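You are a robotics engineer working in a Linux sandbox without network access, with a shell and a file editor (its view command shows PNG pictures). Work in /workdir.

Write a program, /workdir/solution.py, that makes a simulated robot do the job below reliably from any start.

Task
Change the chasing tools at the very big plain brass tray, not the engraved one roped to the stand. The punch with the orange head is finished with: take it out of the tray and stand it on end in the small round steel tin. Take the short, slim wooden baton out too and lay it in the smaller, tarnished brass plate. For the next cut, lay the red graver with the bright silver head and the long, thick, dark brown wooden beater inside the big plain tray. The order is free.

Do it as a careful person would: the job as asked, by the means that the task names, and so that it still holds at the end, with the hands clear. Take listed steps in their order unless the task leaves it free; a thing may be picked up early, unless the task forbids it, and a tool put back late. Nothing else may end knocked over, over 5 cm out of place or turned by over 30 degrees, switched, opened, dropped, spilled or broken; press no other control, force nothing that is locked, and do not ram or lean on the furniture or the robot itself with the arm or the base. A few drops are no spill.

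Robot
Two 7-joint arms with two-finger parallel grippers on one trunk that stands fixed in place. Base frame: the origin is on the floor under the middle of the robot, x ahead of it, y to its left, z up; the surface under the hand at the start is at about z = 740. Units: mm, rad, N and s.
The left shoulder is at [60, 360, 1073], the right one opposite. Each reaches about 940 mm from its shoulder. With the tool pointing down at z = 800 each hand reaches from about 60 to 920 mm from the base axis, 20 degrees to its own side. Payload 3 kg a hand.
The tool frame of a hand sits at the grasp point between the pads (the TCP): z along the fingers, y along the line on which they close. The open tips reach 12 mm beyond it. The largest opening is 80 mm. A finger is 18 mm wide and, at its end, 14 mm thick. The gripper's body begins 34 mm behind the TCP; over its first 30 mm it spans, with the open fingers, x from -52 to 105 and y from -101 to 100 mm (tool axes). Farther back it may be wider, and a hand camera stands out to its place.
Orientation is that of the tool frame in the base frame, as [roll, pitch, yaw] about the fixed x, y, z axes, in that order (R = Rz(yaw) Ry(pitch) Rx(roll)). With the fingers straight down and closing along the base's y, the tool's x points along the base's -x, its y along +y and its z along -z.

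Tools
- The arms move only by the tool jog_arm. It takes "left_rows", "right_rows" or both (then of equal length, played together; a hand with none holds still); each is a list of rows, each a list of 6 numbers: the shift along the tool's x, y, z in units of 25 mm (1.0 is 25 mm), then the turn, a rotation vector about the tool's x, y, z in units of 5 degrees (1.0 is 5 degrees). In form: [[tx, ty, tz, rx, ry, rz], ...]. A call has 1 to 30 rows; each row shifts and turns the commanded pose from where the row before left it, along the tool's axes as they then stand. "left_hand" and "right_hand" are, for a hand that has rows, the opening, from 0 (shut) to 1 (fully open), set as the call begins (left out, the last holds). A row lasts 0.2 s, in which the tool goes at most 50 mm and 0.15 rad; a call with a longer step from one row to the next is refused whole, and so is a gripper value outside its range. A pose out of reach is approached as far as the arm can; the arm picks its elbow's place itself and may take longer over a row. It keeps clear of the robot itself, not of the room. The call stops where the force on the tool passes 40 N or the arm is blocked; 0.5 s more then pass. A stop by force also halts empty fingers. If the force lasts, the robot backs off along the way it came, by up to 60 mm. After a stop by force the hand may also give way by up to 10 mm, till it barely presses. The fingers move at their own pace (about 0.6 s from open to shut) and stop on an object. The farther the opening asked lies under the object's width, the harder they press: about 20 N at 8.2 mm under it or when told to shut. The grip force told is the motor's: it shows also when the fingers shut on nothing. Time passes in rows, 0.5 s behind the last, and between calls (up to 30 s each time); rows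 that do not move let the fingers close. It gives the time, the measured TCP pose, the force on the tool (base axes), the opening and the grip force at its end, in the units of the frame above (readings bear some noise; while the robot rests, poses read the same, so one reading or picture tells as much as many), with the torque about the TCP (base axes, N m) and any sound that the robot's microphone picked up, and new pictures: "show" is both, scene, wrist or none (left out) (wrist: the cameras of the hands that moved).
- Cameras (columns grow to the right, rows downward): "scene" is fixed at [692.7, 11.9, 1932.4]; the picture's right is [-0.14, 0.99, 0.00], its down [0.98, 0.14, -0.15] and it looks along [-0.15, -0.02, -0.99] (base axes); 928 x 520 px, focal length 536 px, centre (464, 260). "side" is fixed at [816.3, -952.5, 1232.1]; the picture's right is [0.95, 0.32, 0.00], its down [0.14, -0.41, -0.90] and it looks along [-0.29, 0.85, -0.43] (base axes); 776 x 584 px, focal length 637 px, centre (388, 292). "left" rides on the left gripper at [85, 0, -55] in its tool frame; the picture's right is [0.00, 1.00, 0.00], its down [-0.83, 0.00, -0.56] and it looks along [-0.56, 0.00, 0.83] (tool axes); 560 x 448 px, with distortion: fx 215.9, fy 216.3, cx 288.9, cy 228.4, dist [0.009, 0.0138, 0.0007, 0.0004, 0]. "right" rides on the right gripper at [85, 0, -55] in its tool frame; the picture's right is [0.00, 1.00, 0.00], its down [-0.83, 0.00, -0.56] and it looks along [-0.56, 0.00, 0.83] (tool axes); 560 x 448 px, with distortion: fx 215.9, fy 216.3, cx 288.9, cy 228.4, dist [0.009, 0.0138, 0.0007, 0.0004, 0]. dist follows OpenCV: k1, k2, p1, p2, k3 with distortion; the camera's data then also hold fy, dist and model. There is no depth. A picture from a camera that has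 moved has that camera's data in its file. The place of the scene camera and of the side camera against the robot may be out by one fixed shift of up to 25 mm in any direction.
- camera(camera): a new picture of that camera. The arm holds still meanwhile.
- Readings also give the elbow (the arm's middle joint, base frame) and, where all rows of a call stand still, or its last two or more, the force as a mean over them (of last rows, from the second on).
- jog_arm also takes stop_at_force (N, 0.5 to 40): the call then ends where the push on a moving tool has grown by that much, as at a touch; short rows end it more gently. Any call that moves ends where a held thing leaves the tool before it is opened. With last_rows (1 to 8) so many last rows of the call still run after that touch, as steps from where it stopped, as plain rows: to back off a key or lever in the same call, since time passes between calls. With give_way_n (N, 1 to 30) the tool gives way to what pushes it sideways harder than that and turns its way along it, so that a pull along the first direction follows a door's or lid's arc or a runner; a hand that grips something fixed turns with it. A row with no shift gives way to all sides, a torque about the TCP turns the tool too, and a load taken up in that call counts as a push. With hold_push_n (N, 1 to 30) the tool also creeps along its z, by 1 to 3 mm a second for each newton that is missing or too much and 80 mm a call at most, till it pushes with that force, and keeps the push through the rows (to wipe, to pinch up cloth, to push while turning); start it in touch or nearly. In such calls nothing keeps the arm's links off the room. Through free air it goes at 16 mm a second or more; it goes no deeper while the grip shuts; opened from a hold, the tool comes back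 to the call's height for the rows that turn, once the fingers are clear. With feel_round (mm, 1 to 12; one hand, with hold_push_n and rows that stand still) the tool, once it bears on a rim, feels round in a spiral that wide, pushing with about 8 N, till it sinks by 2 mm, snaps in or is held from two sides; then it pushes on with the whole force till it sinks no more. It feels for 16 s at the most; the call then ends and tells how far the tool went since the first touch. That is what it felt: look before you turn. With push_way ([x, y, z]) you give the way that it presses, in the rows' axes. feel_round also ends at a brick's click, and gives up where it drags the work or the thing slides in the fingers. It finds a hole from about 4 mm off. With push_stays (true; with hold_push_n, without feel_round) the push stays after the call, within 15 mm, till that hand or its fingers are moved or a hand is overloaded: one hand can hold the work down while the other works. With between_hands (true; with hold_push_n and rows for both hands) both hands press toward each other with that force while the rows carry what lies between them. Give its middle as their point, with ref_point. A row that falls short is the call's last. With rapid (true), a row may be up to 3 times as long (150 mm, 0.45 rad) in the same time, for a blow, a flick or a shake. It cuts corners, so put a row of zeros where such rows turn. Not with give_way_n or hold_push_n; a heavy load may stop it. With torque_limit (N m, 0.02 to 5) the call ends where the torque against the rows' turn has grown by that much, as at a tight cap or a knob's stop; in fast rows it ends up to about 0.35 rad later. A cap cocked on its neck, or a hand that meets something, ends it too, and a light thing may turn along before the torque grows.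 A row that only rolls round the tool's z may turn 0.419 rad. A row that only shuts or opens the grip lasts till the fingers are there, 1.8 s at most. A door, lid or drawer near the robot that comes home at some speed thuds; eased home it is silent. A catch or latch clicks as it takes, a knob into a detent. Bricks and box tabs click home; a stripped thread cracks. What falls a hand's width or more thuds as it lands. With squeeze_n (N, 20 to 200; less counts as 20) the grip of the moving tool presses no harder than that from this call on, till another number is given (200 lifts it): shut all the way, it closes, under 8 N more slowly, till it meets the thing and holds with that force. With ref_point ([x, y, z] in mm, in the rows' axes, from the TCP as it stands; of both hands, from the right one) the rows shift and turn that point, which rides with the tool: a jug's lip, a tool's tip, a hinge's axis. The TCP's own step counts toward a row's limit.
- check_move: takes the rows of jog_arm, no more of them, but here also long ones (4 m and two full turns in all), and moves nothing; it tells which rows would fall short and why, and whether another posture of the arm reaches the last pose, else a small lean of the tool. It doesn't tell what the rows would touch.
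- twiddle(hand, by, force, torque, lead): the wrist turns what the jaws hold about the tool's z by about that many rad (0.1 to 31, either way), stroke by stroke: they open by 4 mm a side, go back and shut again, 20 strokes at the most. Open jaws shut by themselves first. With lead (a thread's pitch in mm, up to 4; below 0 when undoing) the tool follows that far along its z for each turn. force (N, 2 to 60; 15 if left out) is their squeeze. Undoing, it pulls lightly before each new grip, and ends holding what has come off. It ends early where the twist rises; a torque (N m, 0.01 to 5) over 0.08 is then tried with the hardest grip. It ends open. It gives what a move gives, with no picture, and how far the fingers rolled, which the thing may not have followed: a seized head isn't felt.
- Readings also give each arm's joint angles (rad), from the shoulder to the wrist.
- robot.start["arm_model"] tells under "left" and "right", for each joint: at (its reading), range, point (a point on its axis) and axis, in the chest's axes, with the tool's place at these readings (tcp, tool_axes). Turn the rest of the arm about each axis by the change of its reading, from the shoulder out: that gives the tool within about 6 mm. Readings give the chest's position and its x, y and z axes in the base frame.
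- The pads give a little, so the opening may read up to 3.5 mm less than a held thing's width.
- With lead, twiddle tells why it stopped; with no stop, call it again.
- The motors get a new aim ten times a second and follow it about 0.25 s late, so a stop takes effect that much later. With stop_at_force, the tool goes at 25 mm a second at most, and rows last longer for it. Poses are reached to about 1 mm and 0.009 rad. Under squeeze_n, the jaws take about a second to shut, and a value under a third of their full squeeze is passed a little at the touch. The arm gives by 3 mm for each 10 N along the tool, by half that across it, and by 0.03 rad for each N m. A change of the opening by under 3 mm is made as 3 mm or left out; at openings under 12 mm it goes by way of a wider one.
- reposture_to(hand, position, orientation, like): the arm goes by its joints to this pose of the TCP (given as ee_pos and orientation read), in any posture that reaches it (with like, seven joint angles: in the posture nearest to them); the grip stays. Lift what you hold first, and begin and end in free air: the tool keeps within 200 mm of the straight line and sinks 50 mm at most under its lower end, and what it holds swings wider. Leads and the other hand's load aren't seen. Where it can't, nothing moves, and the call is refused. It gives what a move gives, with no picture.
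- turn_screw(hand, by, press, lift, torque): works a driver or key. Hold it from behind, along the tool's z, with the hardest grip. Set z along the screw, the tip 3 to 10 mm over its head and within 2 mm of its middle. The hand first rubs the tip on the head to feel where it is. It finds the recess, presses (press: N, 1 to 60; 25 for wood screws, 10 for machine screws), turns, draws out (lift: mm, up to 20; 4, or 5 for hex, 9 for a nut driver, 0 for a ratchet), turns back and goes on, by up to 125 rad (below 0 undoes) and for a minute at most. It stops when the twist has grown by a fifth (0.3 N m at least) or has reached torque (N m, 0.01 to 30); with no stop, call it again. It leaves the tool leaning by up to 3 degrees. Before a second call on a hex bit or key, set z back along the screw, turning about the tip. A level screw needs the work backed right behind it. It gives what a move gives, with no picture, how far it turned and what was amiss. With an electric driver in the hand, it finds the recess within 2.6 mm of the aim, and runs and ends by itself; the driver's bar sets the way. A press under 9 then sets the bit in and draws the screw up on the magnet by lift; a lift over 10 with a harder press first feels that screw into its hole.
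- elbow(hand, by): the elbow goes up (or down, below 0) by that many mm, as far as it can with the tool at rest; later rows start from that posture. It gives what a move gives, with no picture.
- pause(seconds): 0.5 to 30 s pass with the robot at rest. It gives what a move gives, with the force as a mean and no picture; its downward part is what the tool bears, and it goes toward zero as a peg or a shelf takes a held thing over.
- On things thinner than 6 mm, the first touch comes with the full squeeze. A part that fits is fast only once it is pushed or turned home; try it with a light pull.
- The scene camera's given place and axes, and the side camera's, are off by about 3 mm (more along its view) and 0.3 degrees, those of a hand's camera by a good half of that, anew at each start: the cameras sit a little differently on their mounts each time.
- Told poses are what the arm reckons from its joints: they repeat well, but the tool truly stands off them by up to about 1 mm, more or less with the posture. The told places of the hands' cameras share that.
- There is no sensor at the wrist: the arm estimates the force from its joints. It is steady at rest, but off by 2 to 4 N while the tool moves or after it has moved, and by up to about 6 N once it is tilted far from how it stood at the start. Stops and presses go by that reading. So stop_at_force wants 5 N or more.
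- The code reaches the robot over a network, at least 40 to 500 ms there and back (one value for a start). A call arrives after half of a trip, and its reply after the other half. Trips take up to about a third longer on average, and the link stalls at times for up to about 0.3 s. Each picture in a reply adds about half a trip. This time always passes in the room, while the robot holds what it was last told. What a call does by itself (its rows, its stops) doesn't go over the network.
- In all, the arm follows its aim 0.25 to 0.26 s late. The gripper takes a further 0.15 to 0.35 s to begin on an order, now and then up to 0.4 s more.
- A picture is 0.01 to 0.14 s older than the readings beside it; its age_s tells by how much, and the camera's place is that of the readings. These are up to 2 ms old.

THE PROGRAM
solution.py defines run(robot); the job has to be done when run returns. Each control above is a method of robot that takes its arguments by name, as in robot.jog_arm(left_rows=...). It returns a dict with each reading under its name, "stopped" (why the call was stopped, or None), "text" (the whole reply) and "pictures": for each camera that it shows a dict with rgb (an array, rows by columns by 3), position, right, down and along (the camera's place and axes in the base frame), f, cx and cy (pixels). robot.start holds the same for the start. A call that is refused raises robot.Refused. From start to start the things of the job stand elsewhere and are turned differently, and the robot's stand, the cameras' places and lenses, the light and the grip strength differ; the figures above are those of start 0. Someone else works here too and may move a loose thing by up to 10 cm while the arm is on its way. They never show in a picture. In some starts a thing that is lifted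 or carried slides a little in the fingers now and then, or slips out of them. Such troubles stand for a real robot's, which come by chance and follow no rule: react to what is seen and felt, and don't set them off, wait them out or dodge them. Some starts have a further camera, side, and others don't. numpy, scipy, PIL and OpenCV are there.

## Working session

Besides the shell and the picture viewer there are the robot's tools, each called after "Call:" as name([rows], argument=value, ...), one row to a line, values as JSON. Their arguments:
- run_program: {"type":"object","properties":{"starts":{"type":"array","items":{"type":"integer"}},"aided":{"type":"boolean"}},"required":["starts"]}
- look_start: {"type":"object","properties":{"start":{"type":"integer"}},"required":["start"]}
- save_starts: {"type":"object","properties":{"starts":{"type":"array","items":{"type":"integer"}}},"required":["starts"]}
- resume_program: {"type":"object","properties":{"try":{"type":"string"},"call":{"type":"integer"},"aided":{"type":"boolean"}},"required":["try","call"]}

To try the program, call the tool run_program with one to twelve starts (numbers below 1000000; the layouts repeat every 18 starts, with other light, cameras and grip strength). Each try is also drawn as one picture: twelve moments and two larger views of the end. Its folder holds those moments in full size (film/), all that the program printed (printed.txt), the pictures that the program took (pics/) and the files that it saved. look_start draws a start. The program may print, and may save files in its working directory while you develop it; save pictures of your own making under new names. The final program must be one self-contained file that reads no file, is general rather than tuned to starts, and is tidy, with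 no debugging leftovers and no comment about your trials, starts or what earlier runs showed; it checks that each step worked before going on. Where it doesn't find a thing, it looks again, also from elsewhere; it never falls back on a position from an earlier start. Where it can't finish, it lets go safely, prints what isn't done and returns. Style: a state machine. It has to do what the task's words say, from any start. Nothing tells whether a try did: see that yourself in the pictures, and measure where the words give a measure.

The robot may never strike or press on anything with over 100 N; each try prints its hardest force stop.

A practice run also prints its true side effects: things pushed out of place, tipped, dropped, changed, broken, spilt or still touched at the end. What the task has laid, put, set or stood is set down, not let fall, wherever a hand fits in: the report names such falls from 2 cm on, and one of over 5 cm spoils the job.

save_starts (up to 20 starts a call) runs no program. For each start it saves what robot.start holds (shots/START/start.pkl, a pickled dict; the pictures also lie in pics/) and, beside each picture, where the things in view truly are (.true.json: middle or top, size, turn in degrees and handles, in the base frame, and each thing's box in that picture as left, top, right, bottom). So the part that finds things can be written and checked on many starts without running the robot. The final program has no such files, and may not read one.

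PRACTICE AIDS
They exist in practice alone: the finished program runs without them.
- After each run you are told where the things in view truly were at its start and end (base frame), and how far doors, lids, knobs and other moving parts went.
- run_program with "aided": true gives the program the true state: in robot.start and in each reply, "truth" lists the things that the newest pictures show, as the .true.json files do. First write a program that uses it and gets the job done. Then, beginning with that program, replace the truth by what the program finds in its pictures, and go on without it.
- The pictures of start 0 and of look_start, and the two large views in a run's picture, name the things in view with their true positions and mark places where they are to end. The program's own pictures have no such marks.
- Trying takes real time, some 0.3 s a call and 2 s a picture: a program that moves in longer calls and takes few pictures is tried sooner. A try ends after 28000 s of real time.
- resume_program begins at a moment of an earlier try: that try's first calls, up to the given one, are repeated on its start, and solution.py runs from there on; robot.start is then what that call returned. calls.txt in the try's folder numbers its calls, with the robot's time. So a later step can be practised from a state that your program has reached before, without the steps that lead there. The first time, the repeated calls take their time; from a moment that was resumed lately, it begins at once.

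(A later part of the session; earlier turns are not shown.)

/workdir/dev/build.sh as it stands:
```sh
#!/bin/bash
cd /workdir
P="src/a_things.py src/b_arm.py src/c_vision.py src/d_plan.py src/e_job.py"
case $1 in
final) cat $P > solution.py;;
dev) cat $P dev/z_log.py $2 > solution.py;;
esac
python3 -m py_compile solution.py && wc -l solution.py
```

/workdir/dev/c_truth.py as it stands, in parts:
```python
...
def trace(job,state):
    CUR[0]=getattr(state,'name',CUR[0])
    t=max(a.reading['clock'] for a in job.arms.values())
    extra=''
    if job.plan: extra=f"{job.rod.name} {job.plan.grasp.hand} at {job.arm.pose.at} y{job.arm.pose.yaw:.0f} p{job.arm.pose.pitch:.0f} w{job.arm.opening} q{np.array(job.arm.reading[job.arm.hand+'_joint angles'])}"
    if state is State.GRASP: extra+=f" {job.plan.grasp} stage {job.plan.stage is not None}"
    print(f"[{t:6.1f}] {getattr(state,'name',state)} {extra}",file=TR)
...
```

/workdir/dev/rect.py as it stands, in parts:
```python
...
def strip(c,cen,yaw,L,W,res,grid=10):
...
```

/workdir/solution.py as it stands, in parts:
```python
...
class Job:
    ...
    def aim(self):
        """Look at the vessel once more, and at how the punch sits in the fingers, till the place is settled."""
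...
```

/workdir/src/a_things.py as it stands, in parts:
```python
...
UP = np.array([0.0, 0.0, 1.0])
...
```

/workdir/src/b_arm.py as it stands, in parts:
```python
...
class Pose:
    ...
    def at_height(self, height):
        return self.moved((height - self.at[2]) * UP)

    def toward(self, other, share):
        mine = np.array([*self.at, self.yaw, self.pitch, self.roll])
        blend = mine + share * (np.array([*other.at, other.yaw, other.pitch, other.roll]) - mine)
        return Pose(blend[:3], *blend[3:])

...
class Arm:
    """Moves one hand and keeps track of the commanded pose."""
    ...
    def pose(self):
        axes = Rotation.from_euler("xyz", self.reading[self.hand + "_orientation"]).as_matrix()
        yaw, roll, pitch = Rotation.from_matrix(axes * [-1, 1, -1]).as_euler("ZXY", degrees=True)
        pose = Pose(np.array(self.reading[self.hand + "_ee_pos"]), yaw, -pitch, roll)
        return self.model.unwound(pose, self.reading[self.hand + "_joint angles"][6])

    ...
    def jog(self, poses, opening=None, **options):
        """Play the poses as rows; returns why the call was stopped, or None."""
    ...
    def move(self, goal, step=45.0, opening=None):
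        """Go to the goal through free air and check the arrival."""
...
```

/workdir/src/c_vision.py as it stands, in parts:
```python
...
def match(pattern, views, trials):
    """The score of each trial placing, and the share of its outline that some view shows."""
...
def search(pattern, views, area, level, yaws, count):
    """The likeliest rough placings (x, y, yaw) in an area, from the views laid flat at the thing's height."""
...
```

View /workdir/runs/017_start731245/film.png

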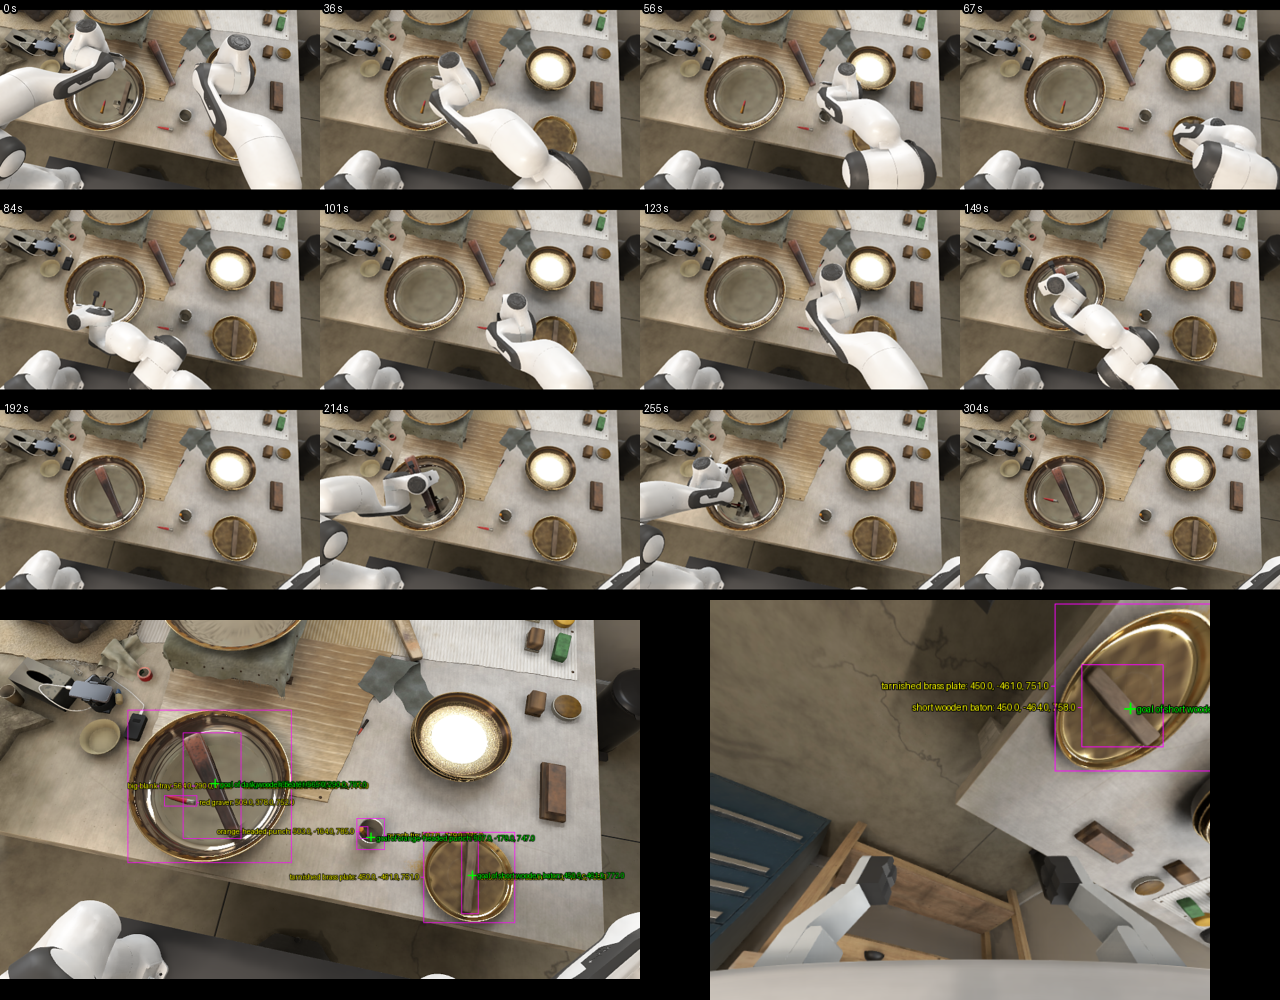

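```bash
cd /workdir; for d in runs/01[4567]*; do echo -n "$d: "; grep -E "(CARRY|AIM|SET_DOWN|RECOVER) dark" $d/trace.txt | awk '{printf "%s ", $NF}'; grep "GRASP dark" $d/trace.txt | head -1 | sed 's/.*w80.1//; s/.*w79.8//' ; done; echo; for d in runs/01[567]*; do echo -n "$d: "; grep -E "(CARRY|AIM|SET_DOWN|RECOVER) (short|orange|red)" $d/trace.txt | awk '{printf "%s ", $NF}'; echo; done; ls runs
```

```text
runs/014_start100: w48.6 w48.6  s10 flip180 p-31 r0 sk0 stage False
runs/014_start102: runs/015_start100: w48.3 w48.3 [ 326.0] GRASP dark beater left at [834.  117.6 849.1] y-145 p-31 w79.7 s10 flip180 p-31 r0 sk0 stage False
runs/015_start101: w48.8 w48.8  s10 flip180 p-31 r0 sk0 stage False
runs/015_start102: w48.3 w48.3 w48.3 w48.3 w51.4 [ 209.6] GRASP dark beater right at [832.6 -34.5 849.5] y34 p18 w80.0 s-40 flip0 p18 r0 sk0 stage False
runs/015_start103: w48.8 w48.8 [ 151.3] GRASP dark beater right at [837.2  18.1 849.3] y215 p-31 w80.0 s10 flip180 p-31 r0 sk0 stage False
runs/015_start104: w42.6 w42.6 [ 140.6] GRASP dark beater left at [810.8  13.8 845.6] y-145 p-31 w79.7 s-70 flip180 p-31 r0 sk0 stage False
runs/015_start105: w49.1 w48.9  s10 flip180 p-31 r0 sk0 stage False
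runs/016_start210: w48.6 w48.6 w48.6  s10 flip180 p-31 r0 sk0 stage False
runs/016_start215: w48.3 w48.3 w48.3 [ 259.8] GRASP dark beater right at [835.3 -33.7 849.7] y215 p-31 w79.7 s10 flip180 p-31 r0 sk0 stage False
runs/016_start221: w48.4 w48.4 w48.4 [ 136.3] GRASP dark beater left at [784.1  67.8 849.7] y-145 p-31 w80.0 s10 flip180 p-31 r0 sk0 stage False
runs/016_start226: w47.6 w47.6 w47.6  s10 flip180 p-31 r0 sk0 stage False
runs/016_start234: w48.6 w48.6 w48.6  s10 flip180 p-31 r0 sk-8 stage False
runs/016_start239: w49.9 w49.9 w49.9 [ 137.0] GRASP dark beater left at [785.2  65.2 849.4] y-145 p-31 w79.9 s10 flip180 p-31 r0 sk0 stage False
runs/017_start1016: w48.1 w48.1 w48.1 [ 138.3] GRASP dark beater right at [787.1 -14.9 899.2] y216 p-31 w80.0 s10 flip180 p-31 r0 sk0 stage False
runs/017_start12345: w48.5 w48.5 w48.5 [ 158.2] GRASP dark beater left at [791.1  35.5 899. ] y-145 p-31 w80.0 s10 flip180 p-31 r0 sk0 stage False
runs/017_start250003: w48.3 w48.3 w48.3 [ 156.6] GRASP dark beater right at [740.3 -64.1 899.8] y214 p-31 w80.2 s10 flip180 p-31 r0 sk0 stage False
runs/017_start4336: w48.0 w48.0 w48.0 [ 134.8] GRASP dark beater right at [788.6 -14.2 899.8] y215 p-31 w79.7 s10 flip180 p-31 r0 sk0 stage False
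runs/017_start500009: w48.2 w48.2 w48.2 [ 136.9] GRASP dark beater left at [738.5  33.7 899.6] y-145 p-31 w80.0 s10 flip180 p-31 r0 sk0 stage False
runs/017_start731245: w48.3 w47.7 w0.0 w48.3 w48.3 w48.3  s10 flip180 p-31 r0 sk0 stage False
runs/017_start77777: w48.1 w48.1 w48.1 [ 163.6] GRASP dark beater right at [787.4 -61.4 899.8] y207 p-31 w79.7 s10 flip180 p-31 r0 sk-8 stage False
runs/017_start999017: w48.3 w48.3 w48.3  s10 flip180 p-31 r0 sk0 stage False

runs/015_start100: w26.1 w26.1 w10.4 w10.4 w12.6 w12.6 w12.6 w12.6 w12.5 w12.5 w12.2 w12.2 
runs/015_start101: w26.0 w25.7 w12.8 w12.8 w12.1 w12.1 
runs/015_start102: w26.2 w25.8 w12.8 w12.8 w11.8 w11.8 
runs/015_start103: w25.7 w25.7 w12.7 w12.7 w12.0 w12.0 
runs/015_start104: w26.3 w25.7 w13.0 w13.0 w14.6 w14.5 
runs/015_start105: w26.0 w26.0 w13.0 w13.0 w12.2 w12.2 
runs/016_start210: w26.4 w26.4 w26.4 w12.9 w12.9 w12.9 w13.5 w13.5 w13.5 
runs/016_start215: w26.2 w26.2 w26.2 w13.0 w13.0 w13.0 w12.5 w12.5 w12.5 
runs/016_start221: w26.1 w26.1 w25.7 w12.5 w12.5 w12.5 w12.1 w12.1 w12.1 
runs/016_start226: w25.8 w25.8 w25.8 w10.4 w10.4 w12.6 w12.6 w12.6 w12.0 w12.0 w12.0 
runs/016_start234: w26.2 w26.2 w26.2 w12.9 w12.9 w12.9 w12.6 w12.6 w12.6 
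runs/016_start239: w25.9 w25.9 w25.9 w12.5 w12.5 w12.5 w11.8 w11.8 w11.8 
runs/017_start1016: w26.4 w26.4 w26.3 w13.1 w13.1 w13.1 w12.3 w12.3 w12.3 
runs/017_start12345: w26.0 w26.0 w26.0 w12.5 w12.5 w12.7 w11.8 w11.8 w11.8 
runs/017_start250003: w25.8 w25.8 w25.8 w12.5 w12.5 w12.5 w13.3 w13.3 w13.3 
runs/017_start4336: w25.9 w25.9 w25.9 w12.8 w12.8 w12.8 w9.0 w9.0 w9.0 
runs/017_start500009: w26.3 w26.3 w25.9 w12.7 w12.7 w12.7 w12.3 w12.3 w12.1 
runs/017_start731245: w26.4 w25.8 w25.8 w12.9 w12.9 w12.9 w12.3 w12.3 w12.3 
runs/017_start77777: w25.9 w25.9 w25.9 w12.7 w12.7 w12.7 w11.9 w11.9 w11.9 
runs/017_start999017: w25.8 w25.8 w25.8 w12.5 w12.5 w12.2 w11.8 w11.8 w11.8 
002_start0
003_start1
004_start6
005_start6
006_start0
007_start0
008_start1
008_start2
008_start3
008_start4
008_start5
008_start6
009_start4
010_start2
011_start2
012_start10
012_start14
012_start20
012_start22
012_start27
012_start7
014_start100
014_start102
015_start100
015_start101
015_start102
015_start103
015_start104
015_start105
016_start210
016_start215
016_start221
016_start226
016_start234
016_start239
017_start1016
017_start12345
017_start250003
017_start4336
017_start500009
017_start731245
017_start77777
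017_start999017
```

```bash
cd /workdir; cp solution.py v/solution_dev_017.py; cat > dev/p1.py <<'EOF'

def run(robot):
    s=robot.start
    print({k:v for k,v in s.items() if k.startswith('right_') })
    def show(r,tag):
        t=[t for t in (r.get('truth') or []) if t['name']=='dark wooden beater']
        print(tag,r['clock'],r['right_ee_pos'],'w',r['right_grip_width'],'ff',r['right_finger_force'],'F',r['right_force'],'T',r['right_ft_torque'],r['stopped'],t and (t[0]['centre'],t[0]['yaw'],t[0]['tilt']))
    show(robot.pause(seconds=1.0),'pause')
    axes=Rotation.from_euler('xyz',s['right_orientation']).as_matrix()
    up=(UP@axes/25).tolist()
    show(robot.jog_arm(right_rows=[[u*6 for u in up]+[0,0,0]]*4+[[0]*6]*4,show='wrist'),'lift25')
    for k in range(3): show(robot.jog_arm(right_rows=[[0]*6]*15,show='wrist'),'still')
EOF
cat src/a_things.py dev/p1.py > solution.py; sed -n 62,70p runs/017_start731245/calls.txt
```

```text
62 130.9 s camera
63 133.2 s jog_arm
64 136.5 s jog_arm
65 138.7 s jog_arm
66 140.3 s jog_arm
67 142.2 s jog_arm
68 144.4 s jog_arm
69 148.8 s jog_arm
70 150.0 s jog_arm
```

Call:
resume_program(try="017_start731245", call=65, aided=true)

```text
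start 731245: the program ran to its end; ended at 153 s after 5 calls; force stops 0; side effects: beater is still touched; picture: runs/018_start731245/film.png
truly, at the start (base frame, mm): orange-headed punch middle [488.0, 290.0, 751.0], turned -90.0 degrees; punch tin middle [507.0, -179.0, 775.0], turned -120.0 degrees; short wooden baton middle [560.0, 180.0, 760.0], turned 0.0 degrees; tarnished brass plate middle [450.0, -461.0, 751.0], turned 62.0 degrees; red graver middle [430.0, -79.0, 745.0], turned 0.0 degrees; big blank tray middle [564.0, 290.0, 775.0], turned -90.0 degrees; dark wooden beater middle [826.0, 11.0, 766.0], turned 35.0 degrees; black footed tray middle [846.0, -395.0, 799.0], turned 0.0 degrees; black footed tray middle [847.0, -392.0, 782.0], turned -45.0 degrees; black footed tray middle [848.0, -390.0, 765.0], turned -90.0 degrees
truly, at the end (base frame, mm): orange-headed punch middle [503.0, -164.0, 785.0], turned -171.0 degrees; punch tin middle [507.0, -179.0, 775.0], turned -120.0 degrees; short wooden baton middle [450.0, -464.0, 758.0], turned 0.0 degrees; tarnished brass plate middle [450.0, -461.0, 751.0], turned 62.0 degrees; red graver middle [430.0, -79.0, 745.0], turned 0.0 degrees; big blank tray middle [564.0, 290.0, 775.0], turned -90.0 degrees; dark wooden beater middle [826.0, 12.0, 790.0], turned 35.0 degrees; black-headed punch middle [852.0, -106.0, 744.0], turned 70.0 degrees; grey buffing rag middle [1031.0, -206.0, 748.0], its own corners [[1003.0, -189.0, 741.0], [917.0, -350.0, 750.0], [984.0, -170.0, 744.0], [1009.0, -64.0, 747.0]], 88% lying open; black footed tray middle [848.0, -390.0, 765.0], turned -90.0 degrees; black footed tray middle [847.0, -392.0, 782.0], turned -45.0 degrees; black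 footed tray middle [846.0, -395.0, 799.0], turned 0.0 degrees; big engraved tray middle [1112.0, 333.0, 936.0], turned -78.0 degrees
{'right_ee_pos': [833.9, 17.8, 768.9], 'right_orientation': [-3.14, -0.539, 0.611], 'right_force': [0.0, 0.7, 2.3], 'right_mean force': [0.1, 0.68, 2.23], 'right_ft_torque': [0.08, 0.02, 0.07], 'right_grip_width': 48.3, 'right_finger_force': 29.3, 'right_joint angles': [0.361, 1.321, 0.155, 0.916, -0.056, 0.38, -3.348], 'right_elbow': [360.9, -233.0, 1072.1]}
pause 140.2 [833.9, 17.8, 768.9] w 48.3 ff 29.2 F [0.0, 0.9, 2.2] T [0.09, 0.03, 0.02] None ([826.0, 12.0, 766.0], 35.0, 0)
lift25 142.4 [833.5, 17.7, 792.5] w 48.3 ff 28.6 F [0.7, -0.3, -6.1] T [0.18, -0.12, 0.0] None ([826.0, 12.0, 790.0], 35.0, 0)
still 146.0 [833.6, 17.7, 792.5] w 48.3 ff 28.7 F [0.7, -0.2, -6.0] T [0.17, -0.13, -0.01] None ([826.0, 12.0, 790.0], 35.0, 0)
still 149.6 [833.6, 17.8, 792.5] w 48.3 ff 29.1 F [0.6, -0.2, -6.1] T [0.15, -0.14, -0.02] None ([826.0, 12.0, 790.0], 35.0, 0)
still 153.2 [833.6, 17.7, 792.5] w 48.3 ff 28.9 F [0.7, -0.2, -6.0] T [0.16, -0.13, -0.02] None ([826.0, 12.0, 790.0], 35.0, 0)
```

```bash
cd /workdir; cat > dev/p1.py <<'EOF'

def run(robot):
    class R:
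        def __init__(s): s.start=dict(robot.start); 
        def __getattr__(s,k): return getattr(robot,k)
    r=R()
    if 'arm_model' not in r.start: print('no model', list(r.start))
    arm=Arm(r,'right')
    def show(tag):
        r=arm.reading; c=robot.camera(camera='right')
        t=[t for t in (c.get('truth') or []) if t['name']=='dark wooden beater']
        rel=t and ((np.array(t[0]['centre'])-arm.pose.at).round(1),t[0]['yaw'],t[0]['tilt'])
        print(tag,r['clock'],r['right_ee_pos'],'w',r['right_grip_width'],'ff',r['right_finger_force'],'F',r['right_force'],'T',r['right_ft_torque'],r['stopped'],rel)
    show('start')
    try:
        arm.move(arm.aim.at_height(897),step=20); show('up')
        arm.move(replace(arm.aim,at=np.array([694.4,-80.5,897.3])),step=25); show('back')
        goal=replace(arm.aim,at=np.array([574,296,897.3])); first=arm.aim
        for k in (1,2,3,4):
            arm.move(first.toward(goal,k/4),step=25); show(f'over{k}')
        for k in range(2): arm.jog([arm.aim]*15); show('still')
    except Trouble as e: print(e); show('trouble')
EOF
cat src/a_things.py src/b_arm.py dev/p1.py > solution.py
```

```text
(no output)
```

Call:
resume_program(try="017_start731245", call=66, aided=true)

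```text
start 731245: the program ran to its end; ended at 161 s after 17 calls; force stops 0; side effects: beater is still touched; picture: runs/019_start731245/film.png
truly, at the start (base frame, mm): orange-headed punch middle [488.0, 290.0, 751.0], turned -90.0 degrees; punch tin middle [507.0, -179.0, 775.0], turned -120.0 degrees; short wooden baton middle [560.0, 180.0, 760.0], turned 0.0 degrees; tarnished brass plate middle [450.0, -461.0, 751.0], turned 62.0 degrees; red graver middle [430.0, -79.0, 745.0], turned 0.0 degrees; big blank tray middle [564.0, 290.0, 775.0], turned -90.0 degrees; dark wooden beater middle [826.0, 11.0, 766.0], turned 35.0 degrees; black footed tray middle [846.0, -395.0, 799.0], turned 0.0 degrees; black footed tray middle [847.0, -392.0, 782.0], turned -45.0 degrees; black footed tray middle [848.0, -390.0, 765.0], turned -90.0 degrees
truly, at the end (base frame, mm): orange-headed punch middle [503.0, -164.0, 785.0], turned -171.0 degrees; punch tin middle [507.0, -179.0, 775.0], turned -120.0 degrees; short wooden baton middle [450.0, -464.0, 758.0], turned 0.0 degrees; tarnished brass plate middle [450.0, -461.0, 751.0], turned 62.0 degrees; red graver middle [430.0, -79.0, 745.0], turned 0.0 degrees; big blank tray middle [564.0, 290.0, 775.0], turned -90.0 degrees; dark wooden beater middle [565.0, 289.0, 894.0], turned 35.0 degrees; power bank middle [711.0, 586.0, 749.0], turned -180.0 degrees; power bank plug middle [761.0, 586.0, 749.0], turned -178.0 degrees; cream plastic dish middle [653.0, 673.0, 753.0], turned -90.0 degrees
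start 140.3 [833.3, 17.8, 793.8] w 48.3 ff 29.1 F [0.1, -0.1, -6.0] T [0.17, -0.28, 0.14] None (array([-8.3, -5.8, -2.8]), 35.0, 0)
up 142.3 [833.1, 17.3, 897.1] w 48.3 ff 28.9 F [-0.4, -1.3, -4.4] T [0.25, -0.08, 0.18] None (array([-8.1, -6.3, -3.1]), 35.0, 0)
back 145.3 [695.3, -80.1, 897.2] w 48.3 ff 28.6 F [0.5, 1.0, -4.9] T [0.18, 0.16, 0.17] None (array([-8.3, -5.9, -3.2]), 35.0, 0)
over1 148.0 [664.4, 12.8, 896.7] w 48.3 ff 28.7 F [2.1, 0.8, -4.7] T [0.03, 0.14, 0.18] None (array([-7.4, -5.8, -2.7]), 35.0, 0)
over2 149.8 [633.5, 106.4, 896.9] w 48.3 ff 28.9 F [0.8, 0.6, -6.0] T [0.32, 0.05, 0.25] None (array([-7.5, -5.4, -2.9]), 35.0, 0)
over3 151.7 [602.9, 200.5, 896.7] w 48.3 ff 28.4 F [1.2, 0.7, -4.5] T [0.05, 0.2, 0.09] None (array([-7.9, -5.5, -2.7]), 35.0, 0)
over4 153.7 [572.2, 294.7, 897.3] w 48.3 ff 29.1 F [2.2, -1.5, -5.2] T [0.29, 0.01, 0.28] None (array([-8.2, -5.7, -3.3]), 35.0, 0)
still 157.4 [572.5, 294.6, 896.8] w 48.3 ff 29.0 F [3.0, -1.8, -4.8] T [0.23, 0.06, 0.26] None (array([-7.5, -5.6, -2.8]), 35.0, 0)
still 161.0 [572.4, 294.6, 896.9] w 48.3 ff 28.7 F [2.9, -1.8, -4.8] T [0.2, 0.08, 0.26] None (array([-7.4, -5.6, -2.9]), 35.0, 0)
```

```bash
cd /workdir; cat > dev/moved.py <<'EOF'
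import sys,glob,re,numpy as np
for d in sorted(glob.glob('runs/'+sys.argv[1])):
    try: L=open(d+'/trace.txt').read().splitlines()
    except: continue
    last={}; out=[]
    for l in L:
        m=re.match(r'\s+(\w+)\s+(ok |LOW) sc ([\d.]+) sh ([\d.]+) oth ([\d.]+) at \[\s*([-\d.]+)\s+([-\d.]+)',l)
        if m:
            n=m[1]; p=np.array([float(m[6]),float(m[7])])
            if m[2]=='LOW': out.append(f'LOW {n} {m[3]} in {st}'); continue
            if n in last and np.linalg.norm(p-last[n])>12: out.append(f'{n} {last[n]}->{p} in {st}')
            last[n]=p
        m=re.match(r'\[\s*[\d.]+\] (\w+) (.*)',l)
        if m:
            st=m[1]
            if st=='CARRY':
                for n in ('baton','punch','beater','graver'):
                    if n in m[2]: last.pop(n,None)
        if '!!' in l: out.append(l.strip()[:110])
        m=re.search(r'hold slide ([-\d.]+) lean ([\d.]+)',l)
        if m and (abs(float(m[1]))>3 or abs(float(m[2])-10)>6): out.append(m[0])
    print(d[5:],sum('SURVEY' in l for l in L),out)
EOF
python3 dev/moved.py '01[5-7]*'
```

```text
015_start100 3 ["!! Trouble('the steel tin is not where it was')"]
015_start101 2 ['hold slide 3.1 lean 8.6']
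015_start102 4 ['beater [826.5 -41.4]->[849.6 -21.4] in APPROACH', 'beater [849.6 -21.4]->[825.7 -40.1] in APPROACH', 'LOW beater 0.83 in APPROACH', 'beater [824.2 -41.6]->[847.2 -22.7] in APPROACH', 'beater [847.2 -22.7]->[824.5 -40.1] in APPROACH', 'beater [824.5 -40.1]->[865.   -4.3] in APPROACH', 'tray [562.6 238.5]->[577.2 252.4] in CARRY', 'LOW tray 0.54 in CARRY', 'LOW tray 0.55 in CARRY', "!! Trouble('the big plain tray is not where it was')", "!! Trouble('right hand: stopped in row 16 (right hand): the force on the tool passed its limit at 40 N (the re", 'tray [576.8 252.2]->[560.2 240.2] in SURVEY', 'LOW beater 0.73 in SURVEY', 'LOW beater 0.59 in SURVEY', 'LOW beater 0.82 in SURVEY', 'LOW beater 0.59 in SURVEY']
015_start103 2 ['tray [573.6 299.6]->[563.8 291.4] in SURVEY']
015_start104 2 []
015_start105 2 []
016_start210 2 []
016_start215 4 ['LOW beater 0.87 in APPROACH', 'LOW beater 0.84 in APPROACH']
016_start221 2 []
016_start226 2 ['plate [ 442.9 -326.4]->[ 454.  -319.7] in CONFIRM', 'plate [ 454.  -319.7]->[ 443.6 -328.9] in APPROACH']
016_start234 2 []
016_start239 2 ['beater [777.2  59.3]->[789.2  66. ] in APPROACH']
017_start1016 2 []
017_start12345 2 []
017_start250003 2 ['plate [ 386.4 -340.9]->[ 398.7 -348.6] in AIM', 'plate [ 401.9 -337.1]->[ 388.7 -347.2] in APPROACH']
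017_start4336 2 []
017_start500009 2 []
017_start731245 3 ["!! Trouble('right hand: stopped in row 19 (right hand): the held thing left the tool; the commanded pose is no"]
017_start77777 2 []
017_start999017 2 []
```

```bash
cd /workdir; dev/build.sh dev; python3 -c "
import random; random.seed(5); s=[random.randrange(1000,999999) for _ in range(12)]; print(s,[x%18 for x in s])"
```

```text
1305 solution.py
[654159, 268853, 778820, 376951, 834820, 724985, 989230, 883388, 776839, 684704, 968127, 556787] [3, 5, 14, 13, 16, 17, 4, 2, 13, 2, 15, 11]
```

Call:
run_program(starts=[654159,268853,778820,376951,834820,724985,989230,883388,776845,684702,968127,556787])

```text
start 654159: the program ran to its end; ended at 271 s after 123 calls; force stops 0; side effects: none; picture: runs/020_start654159/film.png
truly, at the start (base frame, mm): orange-headed punch middle [538.0, 290.0, 751.0], turned -90.0 degrees; punch tin middle [657.0, -80.0, 775.0], turned -90.0 degrees; short wooden baton middle [610.0, 180.0, 760.0], turned 0.0 degrees; tarnished brass plate middle [516.0, -320.0, 751.0], turned -165.0 degrees; red graver middle [480.0, -79.0, 745.0], turned 0.0 degrees; big blank tray middle [614.0, 290.0, 775.0], turned -90.0 degrees; dark wooden beater middle [876.0, 11.0, 766.0], turned 35.0 degrees
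truly, at the end (base frame, mm): orange-headed punch middle [655.0, -64.0, 786.0], turned -169.0 degrees; punch tin middle [658.0, -80.0, 775.0], turned -90.0 degrees; short wooden baton middle [516.0, -322.0, 758.0], turned 0.0 degrees; tarnished brass plate middle [516.0, -320.0, 751.0], turned -165.0 degrees; red graver middle [583.0, 237.0, 754.0], turned 127.0 degrees; big blank tray middle [614.0, 290.0, 775.0], turned -90.0 degrees; dark wooden beater middle [617.0, 294.0, 771.0], turned 35.0 degrees

start 268853: the program ran to its end; ended at 251 s after 114 calls; force stops 0; side effects: none; picture: runs/020_start268853/film.png
truly, at the start (base frame, mm): orange-headed punch middle [438.0, 340.0, 751.0], turned -90.0 degrees; punch tin middle [516.0, -30.0, 775.0], turned 2.0 degrees; short wooden baton middle [510.0, 230.0, 760.0], turned 0.0 degrees; tarnished brass plate middle [424.0, -404.0, 751.0], turned 5.0 degrees; red graver middle [380.0, -29.0, 745.0], turned 0.0 degrees; big blank tray middle [514.0, 340.0, 775.0], turned -90.0 degrees; dark wooden beater middle [776.0, 61.0, 766.0], turned 35.0 degrees; black footed tray middle [796.0, -345.0, 799.0], turned 0.0 degrees; black footed tray middle [797.0, -342.0, 782.0], turned -45.0 degrees; black footed tray middle [798.0, -340.0, 765.0], turned -90.0 degrees; black-headed punch middle [802.0, -56.0, 744.0], turned 70.0 degrees; power bank middle [661.0, 636.0, 749.0], turned -180.0 degrees; power bank plug middle [711.0, 636.0, 749.0], turned -178.0 degrees
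truly, at the end (base frame, mm): orange-headed punch middle [507.0, -20.0, 784.0], turned -168.0 degrees; punch tin middle [516.0, -30.0, 775.0], turned 2.0 degrees; short wooden baton middle [423.0, -405.0, 758.0], turned -1.0 degrees; tarnished brass plate middle [424.0, -404.0, 751.0], turned 5.0 degrees; red graver middle [581.0, 367.0, 757.0], turned -41.0 degrees; big blank tray middle [514.0, 340.0, 775.0], turned -90.0 degrees; dark wooden beater middle [509.0, 335.0, 771.0], turned 54.0 degrees

start 778820: the program ran to its end; ended at 305 s after 115 calls; force stops 0; side effects: none; picture: runs/020_start778820/film.png
truly, at the start (base frame, mm): orange-headed punch middle [538.0, 340.0, 751.0], turned -90.0 degrees; punch tin middle [552.0, -17.0, 775.0], turned 125.0 degrees; short wooden baton middle [610.0, 230.0, 760.0], turned 0.0 degrees; tarnished brass plate middle [507.0, -264.0, 751.0], turned -163.0 degrees; red graver middle [480.0, -29.0, 745.0], turned 0.0 degrees; big blank tray middle [614.0, 340.0, 775.0], turned -90.0 degrees; dark wooden beater middle [876.0, 61.0, 766.0], turned 35.0 degrees
truly, at the end (base frame, mm): orange-headed punch middle [548.0, 0.0, 786.0], turned -163.0 degrees; punch tin middle [552.0, -17.0, 775.0], turned 125.0 degrees; short wooden baton middle [504.0, -269.0, 758.0], turned -1.0 degrees; tarnished brass plate middle [507.0, -264.0, 751.0], turned -163.0 degrees; red graver middle [687.0, 319.0, 757.0], turned -79.0 degrees; big blank tray middle [614.0, 340.0, 775.0], turned -90.0 degrees; dark wooden beater middle [620.0, 341.0, 771.0], turned 34.0 degrees

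start 376951: the program ran to its end; ended at 252 s after 113 calls; force stops 0; side effects: none; picture: runs/020_start376951/film.png
truly, at the start (base frame, mm): orange-headed punch middle [488.0, 290.0, 751.0], turned -90.0 degrees; punch tin middle [507.0, -179.0, 775.0], turned -120.0 degrees; short wooden baton middle [560.0, 180.0, 760.0], turned 0.0 degrees; tarnished brass plate middle [450.0, -461.0, 751.0], turned 62.0 degrees; red graver middle [430.0, -79.0, 745.0], turned 0.0 degrees; big blank tray middle [564.0, 290.0, 775.0], turned -90.0 degrees; dark wooden beater middle [826.0, 11.0, 766.0], turned 35.0 degrees; black footed tray middle [846.0, -395.0, 799.0], turned 0.0 degrees; black footed tray middle [847.0, -392.0, 782.0], turned -45.0 degrees; black-headed punch middle [852.0, -106.0, 744.0], turned 70.0 degrees
truly, at the end (base frame, mm): orange-headed punch middle [506.0, -181.0, 778.0], turned -167.0 degrees; punch tin middle [507.0, -179.0, 775.0], turned -120.0 degrees; short wooden baton middle [450.0, -461.0, 758.0], turned 0.0 degrees; tarnished brass plate middle [450.0, -461.0, 751.0], turned 62.0 degrees; red graver middle [510.0, 373.0, 753.0], turned 0.0 degrees; big blank tray middle [564.0, 290.0, 775.0], turned -90.0 degrees; dark wooden beater middle [566.0, 290.0, 771.0], turned 35.0 degrees

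start 834820: the program ran to its end; ended at 303 s after 107 calls; force stops 0; side effects: none; picture: runs/020_start834820/film.png
truly, at the start (base frame, mm): orange-headed punch middle [488.0, 290.0, 751.0], turned -90.0 degrees; punch tin middle [509.0, -118.0, 775.0], turned 16.0 degrees; short wooden baton middle [560.0, 180.0, 760.0], turned 0.0 degrees; tarnished brass plate middle [458.0, -342.0, 751.0], turned -162.0 degrees; red graver middle [430.0, -79.0, 745.0], turned 0.0 degrees; big blank tray middle [564.0, 290.0, 775.0], turned -90.0 degrees; dark wooden beater middle [826.0, 11.0, 766.0], turned 35.0 degrees; black footed tray middle [846.0, -395.0, 799.0], turned 0.0 degrees
truly, at the end (base frame, mm): orange-headed punch middle [488.0, 290.0, 751.0], turned -90.0 degrees; punch tin middle [509.0, -118.0, 775.0], turned 16.0 degrees; short wooden baton middle [455.0, -342.0, 758.0], turned -1.0 degrees; tarnished brass plate middle [458.0, -342.0, 751.0], turned -162.0 degrees; red graver middle [537.0, 224.0, 753.0], turned -63.0 degrees; big blank tray middle [564.0, 290.0, 775.0], turned -90.0 degrees; dark wooden beater middle [565.0, 289.0, 770.0], turned 35.0 degrees
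truly, parts that move: phone clamp jaw slides from 0 (shut) to 18 (open) mm: -0.1 at the start, -0.1 to -0.1 on the way, -0.1 at the end
Not done: the orange-headed punch is not seen in the steel tin.

start 724985: the program ran to its end; ended at 251 s after 112 calls; force stops 0; side effects: none; picture: runs/020_start724985/film.png
truly, at the start (base frame, mm): orange-headed punch middle [488.0, 240.0, 751.0], turned -90.0 degrees; punch tin middle [544.0, -68.0, 775.0], turned 154.0 degrees; short wooden baton middle [560.0, 130.0, 760.0], turned 0.0 degrees; tarnished brass plate middle [500.0, -300.0, 751.0], turned -90.0 degrees; red graver middle [430.0, -129.0, 745.0], turned 0.0 degrees; big blank tray middle [564.0, 240.0, 775.0], turned -90.0 degrees; dark wooden beater middle [826.0, -39.0, 766.0], turned 35.0 degrees; black-headed punch middle [852.0, -156.0, 744.0], turned 70.0 degrees
truly, at the end (base frame, mm): orange-headed punch middle [539.0, -52.0, 785.0], turned -152.0 degrees; punch tin middle [544.0, -68.0, 775.0], turned 154.0 degrees; short wooden baton middle [501.0, -303.0, 758.0], turned 0.0 degrees; tarnished brass plate middle [500.0, -300.0, 751.0], turned -90.0 degrees; red graver middle [637.0, 233.0, 757.0], turned -80.0 degrees; big blank tray middle [564.0, 240.0, 775.0], turned -90.0 degrees; dark wooden beater middle [567.0, 248.0, 771.0], turned 35.0 degrees
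truly, parts that move: phone clamp jaw slides from 0 (shut) to 18 (open) mm: -0.1 at the start, -0.1 to -0.1 on the way, -0.1 at the end

start 989230: the program ran to its end; ended at 265 s after 113 calls; force stops 0; side effects: none; picture: runs/020_start989230/film.png
truly, at the start (base frame, mm): orange-headed punch middle [488.0, 290.0, 751.0], turned -90.0 degrees; punch tin middle [515.0, -24.0, 775.0], turned 139.0 degrees; short wooden baton middle [560.0, 180.0, 760.0], turned 0.0 degrees; tarnished brass plate middle [454.0, -331.0, 751.0], turned -178.0 degrees; red graver middle [430.0, -79.0, 745.0], turned 0.0 degrees; big blank tray middle [564.0, 290.0, 775.0], turned -90.0 degrees; dark wooden beater middle [826.0, 11.0, 766.0], turned 35.0 degrees
truly, at the end (base frame, mm): orange-headed punch middle [509.0, -10.0, 785.0], turned -149.0 degrees; punch tin middle [515.0, -24.0, 775.0], turned 139.0 degrees; short wooden baton middle [455.0, -335.0, 758.0], turned 0.0 degrees; tarnished brass plate middle [454.0, -331.0, 751.0], turned -178.0 degrees; red graver middle [637.0, 277.0, 757.0], turned -81.0 degrees; big blank tray middle [564.0, 290.0, 775.0], turned -90.0 degrees; dark wooden beater middle [561.0, 288.0, 770.0], turned 35.0 degrees

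start 883388: the program ran to its end; ended at 236 s after 113 calls; force stops 0; side effects: none; picture: runs/020_start883388/film.png
truly, at the start (base frame, mm): orange-headed punch middle [438.0, 290.0, 751.0], turned -90.0 degrees; punch tin middle [459.0, -63.0, 775.0], turned -166.0 degrees; short wooden baton middle [510.0, 180.0, 760.0], turned 0.0 degrees; tarnished brass plate middle [426.0, -322.0, 751.0], turned 17.0 degrees; red graver middle [380.0, -79.0, 745.0], turned 0.0 degrees; big blank tray middle [514.0, 290.0, 775.0], turned -90.0 degrees; dark wooden beater middle [776.0, 11.0, 766.0], turned 35.0 degrees; black-headed punch middle [802.0, -105.0, 744.0], turned 70.0 degrees; black footed tray middle [796.0, -394.0, 799.0], turned 0.0 degrees; black footed tray middle [797.0, -392.0, 782.0], turned -45.0 degrees; black footed tray middle [798.0, -390.0, 765.0], turned -90.0 degrees; grey buffing rag middle [981.0, -206.0, 748.0], its own corners [[953.0, -188.0, 741.0], [867.0, -350.0, 750.0], [934.0, -170.0, 744.0], [959.0, -63.0, 747.0]], 88% lying open
truly, at the end (base frame, mm): orange-headed punch middle [452.0, -50.0, 785.0], turned -149.0 degrees; punch tin middle [459.0, -63.0, 775.0], turned -166.0 degrees; short wooden baton middle [425.0, -325.0, 758.0], turned 0.0 degrees; tarnished brass plate middle [426.0, -322.0, 751.0], turned 17.0 degrees; red graver middle [598.0, 240.0, 757.0], turned -62.0 degrees; big blank tray middle [514.0, 290.0, 775.0], turned -90.0 degrees; dark wooden beater middle [513.0, 292.0, 770.0], turned 34.0 degrees

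start 776845: the program ran to its end; ended at 297 s after 114 calls; force stops 0; side effects: none; picture: runs/020_start776845/film.png
truly, at the start (base frame, mm): orange-headed punch middle [438.0, 240.0, 751.0], turned -90.0 degrees; punch tin middle [505.0, -101.0, 775.0], turned 22.0 degrees; short wooden baton middle [510.0, 130.0, 760.0], turned 0.0 degrees; tarnished brass plate middle [390.0, -340.0, 751.0], turned 167.0 degrees; red graver middle [380.0, -129.0, 745.0], turned 0.0 degrees; big blank tray middle [514.0, 240.0, 775.0], turned -90.0 degrees; dark wooden beater middle [776.0, -39.0, 766.0], turned 35.0 degrees; black-headed punch middle [802.0, -156.0, 744.0], turned 70.0 degrees
truly, at the end (base frame, mm): orange-headed punch middle [506.0, -103.0, 778.0], turned -160.0 degrees; punch tin middle [505.0, -101.0, 775.0], turned 22.0 degrees; short wooden baton middle [395.0, -342.0, 758.0], turned 0.0 degrees; tarnished brass plate middle [390.0, -340.0, 751.0], turned 167.0 degrees; red graver middle [419.0, 289.0, 751.0], turned -17.0 degrees; big blank tray middle [514.0, 240.0, 775.0], turned -90.0 degrees; dark wooden beater middle [510.0, 239.0, 770.0], turned 35.0 degrees

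start 684702: the program ran to its end; ended at 265 s after 112 calls; force stops 0; side effects: none; picture: runs/020_start684702/film.png
truly, at the start (base frame, mm): orange-headed punch middle [488.0, 240.0, 751.0], turned -90.0 degrees; punch tin middle [528.0, -122.0, 775.0], turned 108.0 degrees; short wooden baton middle [560.0, 130.0, 760.0], turned 0.0 degrees; tarnished brass plate middle [462.0, -370.0, 751.0], turned 159.0 degrees; red graver middle [430.0, -129.0, 745.0], turned 0.0 degrees; big blank tray middle [564.0, 240.0, 775.0], turned -90.0 degrees; dark wooden beater middle [826.0, -39.0, 766.0], turned 35.0 degrees; black footed tray middle [846.0, -445.0, 799.0], turned 0.0 degrees
truly, at the end (base frame, mm): orange-headed punch middle [524.0, -106.0, 785.0], turned -160.0 degrees; punch tin middle [528.0, -122.0, 775.0], turned 108.0 degrees; short wooden baton middle [465.0, -368.0, 758.0], turned -1.0 degrees; tarnished brass plate middle [462.0, -370.0, 751.0], turned 159.0 degrees; red graver middle [649.0, 190.0, 757.0], turned -62.0 degrees; big blank tray middle [564.0, 240.0, 775.0], turned -90.0 degrees; dark wooden beater middle [562.0, 241.0, 770.0], turned 34.0 degrees

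start 968127: the program ran to its end; ended at 256 s after 114 calls; force stops 0; side effects: none; picture: runs/020_start968127/film.png
truly, at the start (base frame, mm): orange-headed punch middle [488.0, 340.0, 751.0], turned -90.0 degrees; punch tin middle [539.0, 16.0, 775.0], turned 84.0 degrees; short wooden baton middle [560.0, 230.0, 760.0], turned 0.0 degrees; tarnished brass plate middle [424.0, -268.0, 751.0], turned 77.0 degrees; red graver middle [430.0, -29.0, 745.0], turned 0.0 degrees; big blank tray middle [564.0, 340.0, 775.0], turned -90.0 degrees; dark wooden beater middle [826.0, 61.0, 766.0], turned 35.0 degrees; black footed tray middle [846.0, -345.0, 799.0], turned 0.0 degrees; black-headed punch middle [852.0, -56.0, 744.0], turned 70.0 degrees; black footed tray middle [847.0, -342.0, 782.0], turned -45.0 degrees
truly, at the end (base frame, mm): orange-headed punch middle [534.0, 30.0, 785.0], turned -140.0 degrees; punch tin middle [539.0, 16.0, 775.0], turned 84.0 degrees; short wooden baton middle [421.0, -268.0, 758.0], turned 0.0 degrees; tarnished brass plate middle [424.0, -268.0, 751.0], turned 77.0 degrees; red graver middle [655.0, 290.0, 757.0], turned -61.0 degrees; big blank tray middle [564.0, 340.0, 775.0], turned -90.0 degrees; dark wooden beater middle [572.0, 345.0, 772.0], turned 44.0 degrees

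start 556787: the program ran to its end; ended at 280 s after 112 calls; force stops 0; side effects: none; picture: runs/020_start556787/film.png
truly, at the start (base frame, mm): orange-headed punch middle [488.0, 290.0, 751.0], turned -90.0 degrees; punch tin middle [521.0, -48.0, 775.0], turned 78.0 degrees; short wooden baton middle [560.0, 180.0, 760.0], turned 0.0 degrees; tarnished brass plate middle [472.0, -382.0, 751.0], turned -82.0 degrees; red graver middle [430.0, -79.0, 745.0], turned 0.0 degrees; big blank tray middle [564.0, 290.0, 775.0], turned -90.0 degrees; dark wooden beater middle [826.0, 11.0, 766.0], turned 35.0 degrees
truly, at the end (base frame, mm): orange-headed punch middle [518.0, -34.0, 785.0], turned -149.0 degrees; punch tin middle [521.0, -48.0, 775.0], turned 78.0 degrees; short wooden baton middle [476.0, -385.0, 758.0], turned -1.0 degrees; tarnished brass plate middle [472.0, -382.0, 751.0], turned -82.0 degrees; red graver middle [623.0, 276.0, 756.0], turned 107.0 degrees; big blank tray middle [564.0, 290.0, 775.0], turned -90.0 degrees; dark wooden beater middle [569.0, 292.0, 771.0], turned 35.0 degrees
```

```bash
cd /workdir; python3 dev/moved.py '020*'; grep -n -A32 "CONFIRM short" runs/020_start834820/trace.txt | head -90; for d in runs/020* runs/017* runs/016*; do echo $d $(grep "hold slide" $d/trace.txt) $(grep -A1 "SET_DOWN orange" $d/trace.txt | tail -2 | cut -c40-100,1-20| tr '\n' ' '); done
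```

```text
020_start268853 2 []
020_start376951 2 []
020_start556787 2 []
020_start654159 3 ['LOW beater 0.82 in CONFIRM']
020_start684702 2 []
020_start724985 2 ['tray [564.1 250.9]->[561.3 235.3] in SURVEY']
020_start776845 2 ['hold slide -3.4 lean 0.7']
020_start778820 2 []
020_start834820 2 ['LOW punch 1.00 in SURVEY', 'LOW punch 0.87 in SURVEY', 'LOW beater 0.86 in SURVEY', 'LOW punch 0.96 in SURVEY', 'LOW punch 0.83 in SURVEY']
020_start883388 2 []
020_start968127 2 ['hold slide -2.2 lean 2.9']
020_start989230 2 []
39:[ 115.9] CONFIRM short baton right at [ 457.1 -342.3  814.6] y-0 p-0 w42.2
40-    look 11
41-      plate  ok  sc 1.03 sh 1.00 oth 0.21 at [ 461.8 -341.4  740. ] y0
42-        other at (474, -173)
43-      tin    ok  sc 0.88 sh 1.00 oth 0.57 at [ 507.8 -120.5  740. ] y0
44-      baton  ok  sc 1.33 sh 1.00 oth 0.34 at [ 458.4 -340.8  747. ] y-0
45-[ 117.4] CHOOSE 
46-[ 117.4] APPROACH dark beater right at [ 457.3 -342.9  939.9] y-0 p-0 w79.9
47-    look 12
48-      beater ok  sc 1.16 sh 1.00 oth 0.18 at [830.7  17.2 744. ] y35
49-    look 13
50-      beater ok  sc 1.15 sh 1.00 oth 0.23 at [828.4  16.7 744. ] y35
51-[ 130.2] GRASP dark beater right at [793.3  -9.  899.5] y215 p-31 w79.9 s10 flip180 p-31 r0 sk0 stage False
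52-      left 0.3 stopped None
53-[ 140.8] CARRY dark beater right at [836.   21.8 794.4] y216 p-31 w48.8
54-[ 145.4] AIM dark beater right at [696.8 -76.6 897.3] y216 p-31 w48.8
55-    look 14
56-      tray   ok  sc 0.70 sh 0.43 oth 0.28 at [564.9 285.3 740. ] y0
57-[ 150.0] SET_DOWN dark beater right at [572. 294. 897.] y215 p-31 w48.1
58-      left 5.3 stopped stopped in row 12 (right hand): the f
59-[ 162.8] CONFIRM dark beater right at [572.6 294.1 830.7] y215 p-31 w64.4
60-    look 15
61-      beater ok  sc 1.16 sh 0.87 oth 0.16 at [562.8 291.7 749.6] y35
62-[ 164.4] CHOOSE 
63-[ 164.4] APPROACH red graver left at [ 230.5  650.1 1099.8] y55 p0 w79.9
64-    look 16
65-      plate  ok  sc 0.84 sh 1.00 oth 0.21 at [ 456.8 -340.7  740. ] y0
66-      tin    ok  sc 0.96 sh 1.00 oth 0.40 at [ 506.8 -118.2  740. ] y0
67-      graver ok  sc 1.46 sh 1.00 oth 0.00 at [427.1 -78.9 744. ] y90
68-    look 17
69-      graver ok  sc 1.45 sh 1.00 oth 0.00 at [428.3 -79.6 744. ] y91
70-[ 180.6] GRASP red graver left at [427.4 -76.6 839.1] y-75 p15 w79.9 s2 flip180 p15 r0 sk15 stage False
71-      left -4.9 stopped stopped in row 14 (left hand): the f
runs/020_start268853 hold slide 0.8 lean 5.3 middle [509.6 -22.7 912.5] None [ 106.7] SET_DOWN oright at [512.4 -27.6 951.6] y120 p46 w12.6 left -4.5 stop19 (right hand): the
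runs/020_start376951 hold slide 2.3 lean 8.4 middle [ 504. -168.6 911.6] None [ 107.5] SET_DOWN oright at [ 504.6 -171.8 952.2] y100 p49 w12.9 left -3.2 stop18 (right hand): the
runs/020_start556787 hold slide 0.0 lean 6.0 middle [516.8 -35.9 913.2] None [ 116.7] SET_DOWN oright at [518.4 -40.8 951.8] y111 p49 w12.6 left -1.9 stop17 (right hand): the
runs/020_start654159 hold slide 0.4 lean 11.3 middle [659.9 -69.1 913.9] None [ 100.9] SET_DOWN oright at [660. -70.8 952.2] y100 p49 w12.9 left 1.8 stopp6 (right hand): the f
runs/020_start684702 hold slide 1.4 lean 12.0 middle [ 528.1 -113.8 913.7] None [ 109.8] SET_DOWN oright at [ 528.2 -114.8 953.1] y110 p48 w12.8 left -2.0 stop17 (right hand): the
runs/020_start724985 hold slide 0.1 lean 9.3 middle [539.9 -57.1 915.3] None [ 104.7] SET_DOWN oright at [540.9 -59.9 953.7] y110 p49 w12.9 left 0.1 stopp7 (right hand): the f
runs/020_start776845 hold slide -3.4 lean 0.7 middle [498.8 -85. 916.3] None [ 133.1] SET_DOWN oright at [501.7 -93.1 951.8] y111 p48 w12.3 left -4.1 stop21 (right hand): the
runs/020_start778820 hold slide 1.8 lean 14.2 middle [550.8 -8.9 913.3] None [ 132.5] SET_DOWN oright at [550.6 -8.4 952.7] y110 p48 w12.8 left -0.3 stop18 (right hand): the
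runs/020_start834820
runs/020_start883388 hold slide 2.2 lean 11.4 middle [455.7 -57. 912.3] None [ 97.9] SET_DOWN oright at [456.2 -58.1 952.5] y120 p48 w13.0 left -1.7 stop16 (right hand): the
runs/020_start968127 hold slide -2.2 lean 2.9 middle [533.3 29.6 917.1] None [ 113.9] SET_DOWN oright at [536.8 23.3 953.6] y121 p49 w12.3 left -2.5 stop20 (right hand): the
runs/020_start989230 hold slide -0.9 lean 9.9 middle [510.8 -15.2 915. ] None [ 108.1] SET_DOWN oright at [512.2 -17.6 952.2] y120 p49 w12.6 left -1.4 stop16 (right hand): the
runs/017_start1016 hold slide 1.9 lean 10.6 middle [484.7 -11.1 913.3] None [ 111.1] SET_DOWN oright at [485.4 -12.8 953.3] y120 p49 w13.1 left -0.4 stop17 (right hand): the
runs/017_start12345 hold slide 1.2 lean 11.3 middle [535. 23.7 914. ] None [ 125.3] SET_DOWN oright at [535.7 22.4 953.1] y121 p49 w12.7 left -2.7 stop19 (right hand): the
runs/017_start250003 hold slide 2.5 lean 10.3 middle [501.3 -94.3 911.8] None [ 126.5] SET_DOWN oright at [502.1 -96.1 952.4] y109 p50 w12.5 left -2.7 stop18 (right hand): the
runs/017_start4336 hold slide 0.8 lean 11.5 middle [ 507.1 -109.9 913.4] None [ 106.5] SET_DOWN oright at [ 507.6 -111.2 952.2] y110 p49 w12.8 left -1.5 stop16 (right hand): the
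runs/017_start500009 hold slide -0.5 lean 8.8 middle [512.4 -19.9 914. ] None [ 106.3] SET_DOWN oright at [513.9 -22.9 951.7] y120 p50 w12.7 left -2.8 stop18 (right hand): the
runs/017_start731245 hold slide 0.3 lean 9.6 middle [ 504.2 -168.1 913.4] None [ 103.5] SET_DOWN oright at [ 504.6 -170.8 952. ] y100 p48 w12.9 left -2.4 stop18 (right hand): the
runs/017_start77777 hold slide 2.2 lean 11.9 middle [539.3 -61.6 911.8] None [ 130.3] SET_DOWN oright at [539.3 -62.5 951.9] y110 p49 w12.7 left -1.9 stop16 (right hand): the
runs/017_start999017 hold slide -1.9 lean 8.1 middle [542. -59.9 916.2] None [ 102.4] SET_DOWN oright at [543.5 -63.8 952.8] y110 p43 w12.2 left -4.8 stop20 (right hand): the
runs/016_start210 hold slide -0.7 lean 11.4 middle [ 512. -105.9 915.1] None [ 103.0] SET_DOWN oright at [ 512.5 -107.8 952.5] y111 p44 w12.9 left -0.9 stop17 (right hand): the
runs/016_start215 hold slide 0.1 lean 9.3 middle [542.1 -58.3 913.9] None [ 120.1] SET_DOWN oright at [542.9 -61.1 952.2] y110 p49 w13.0 left -3.3 stop20 (right hand): the
runs/016_start221 hold slide 2.7 lean 10.6 middle [515. -21.8 912.8] None [ 105.3] SET_DOWN oright at [515.5 -23.5 953.4] y111 p45 w12.5 left -1.9 stop20 (right hand): the
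runs/016_start226 hold slide 1.4 lean 11.8 middle [511.6 107. 913.8] None [ 187.4] SET_DOWN oright at [512.3 106.1 953.1] y121 p49 w12.6 left -1.1 stop17 (right hand): the
runs/016_start234 hold slide 2.0 lean 14.3 middle [ 525.2 -115.8 913. ] None [ 109.7] SET_DOWN oright at [ 524.7 -115.3 952.5] y111 p50 w12.9 left -0.7 stop17 (right hand): the
runs/016_start239 hold slide 1.3 lean 11.2 middle [516.2 -23.9 913.3] None [ 106.3] SET_DOWN oright at [516.6 -25.5 952.5] y111 p45 w12.5 left -3.8 stop20 (right hand): the
```

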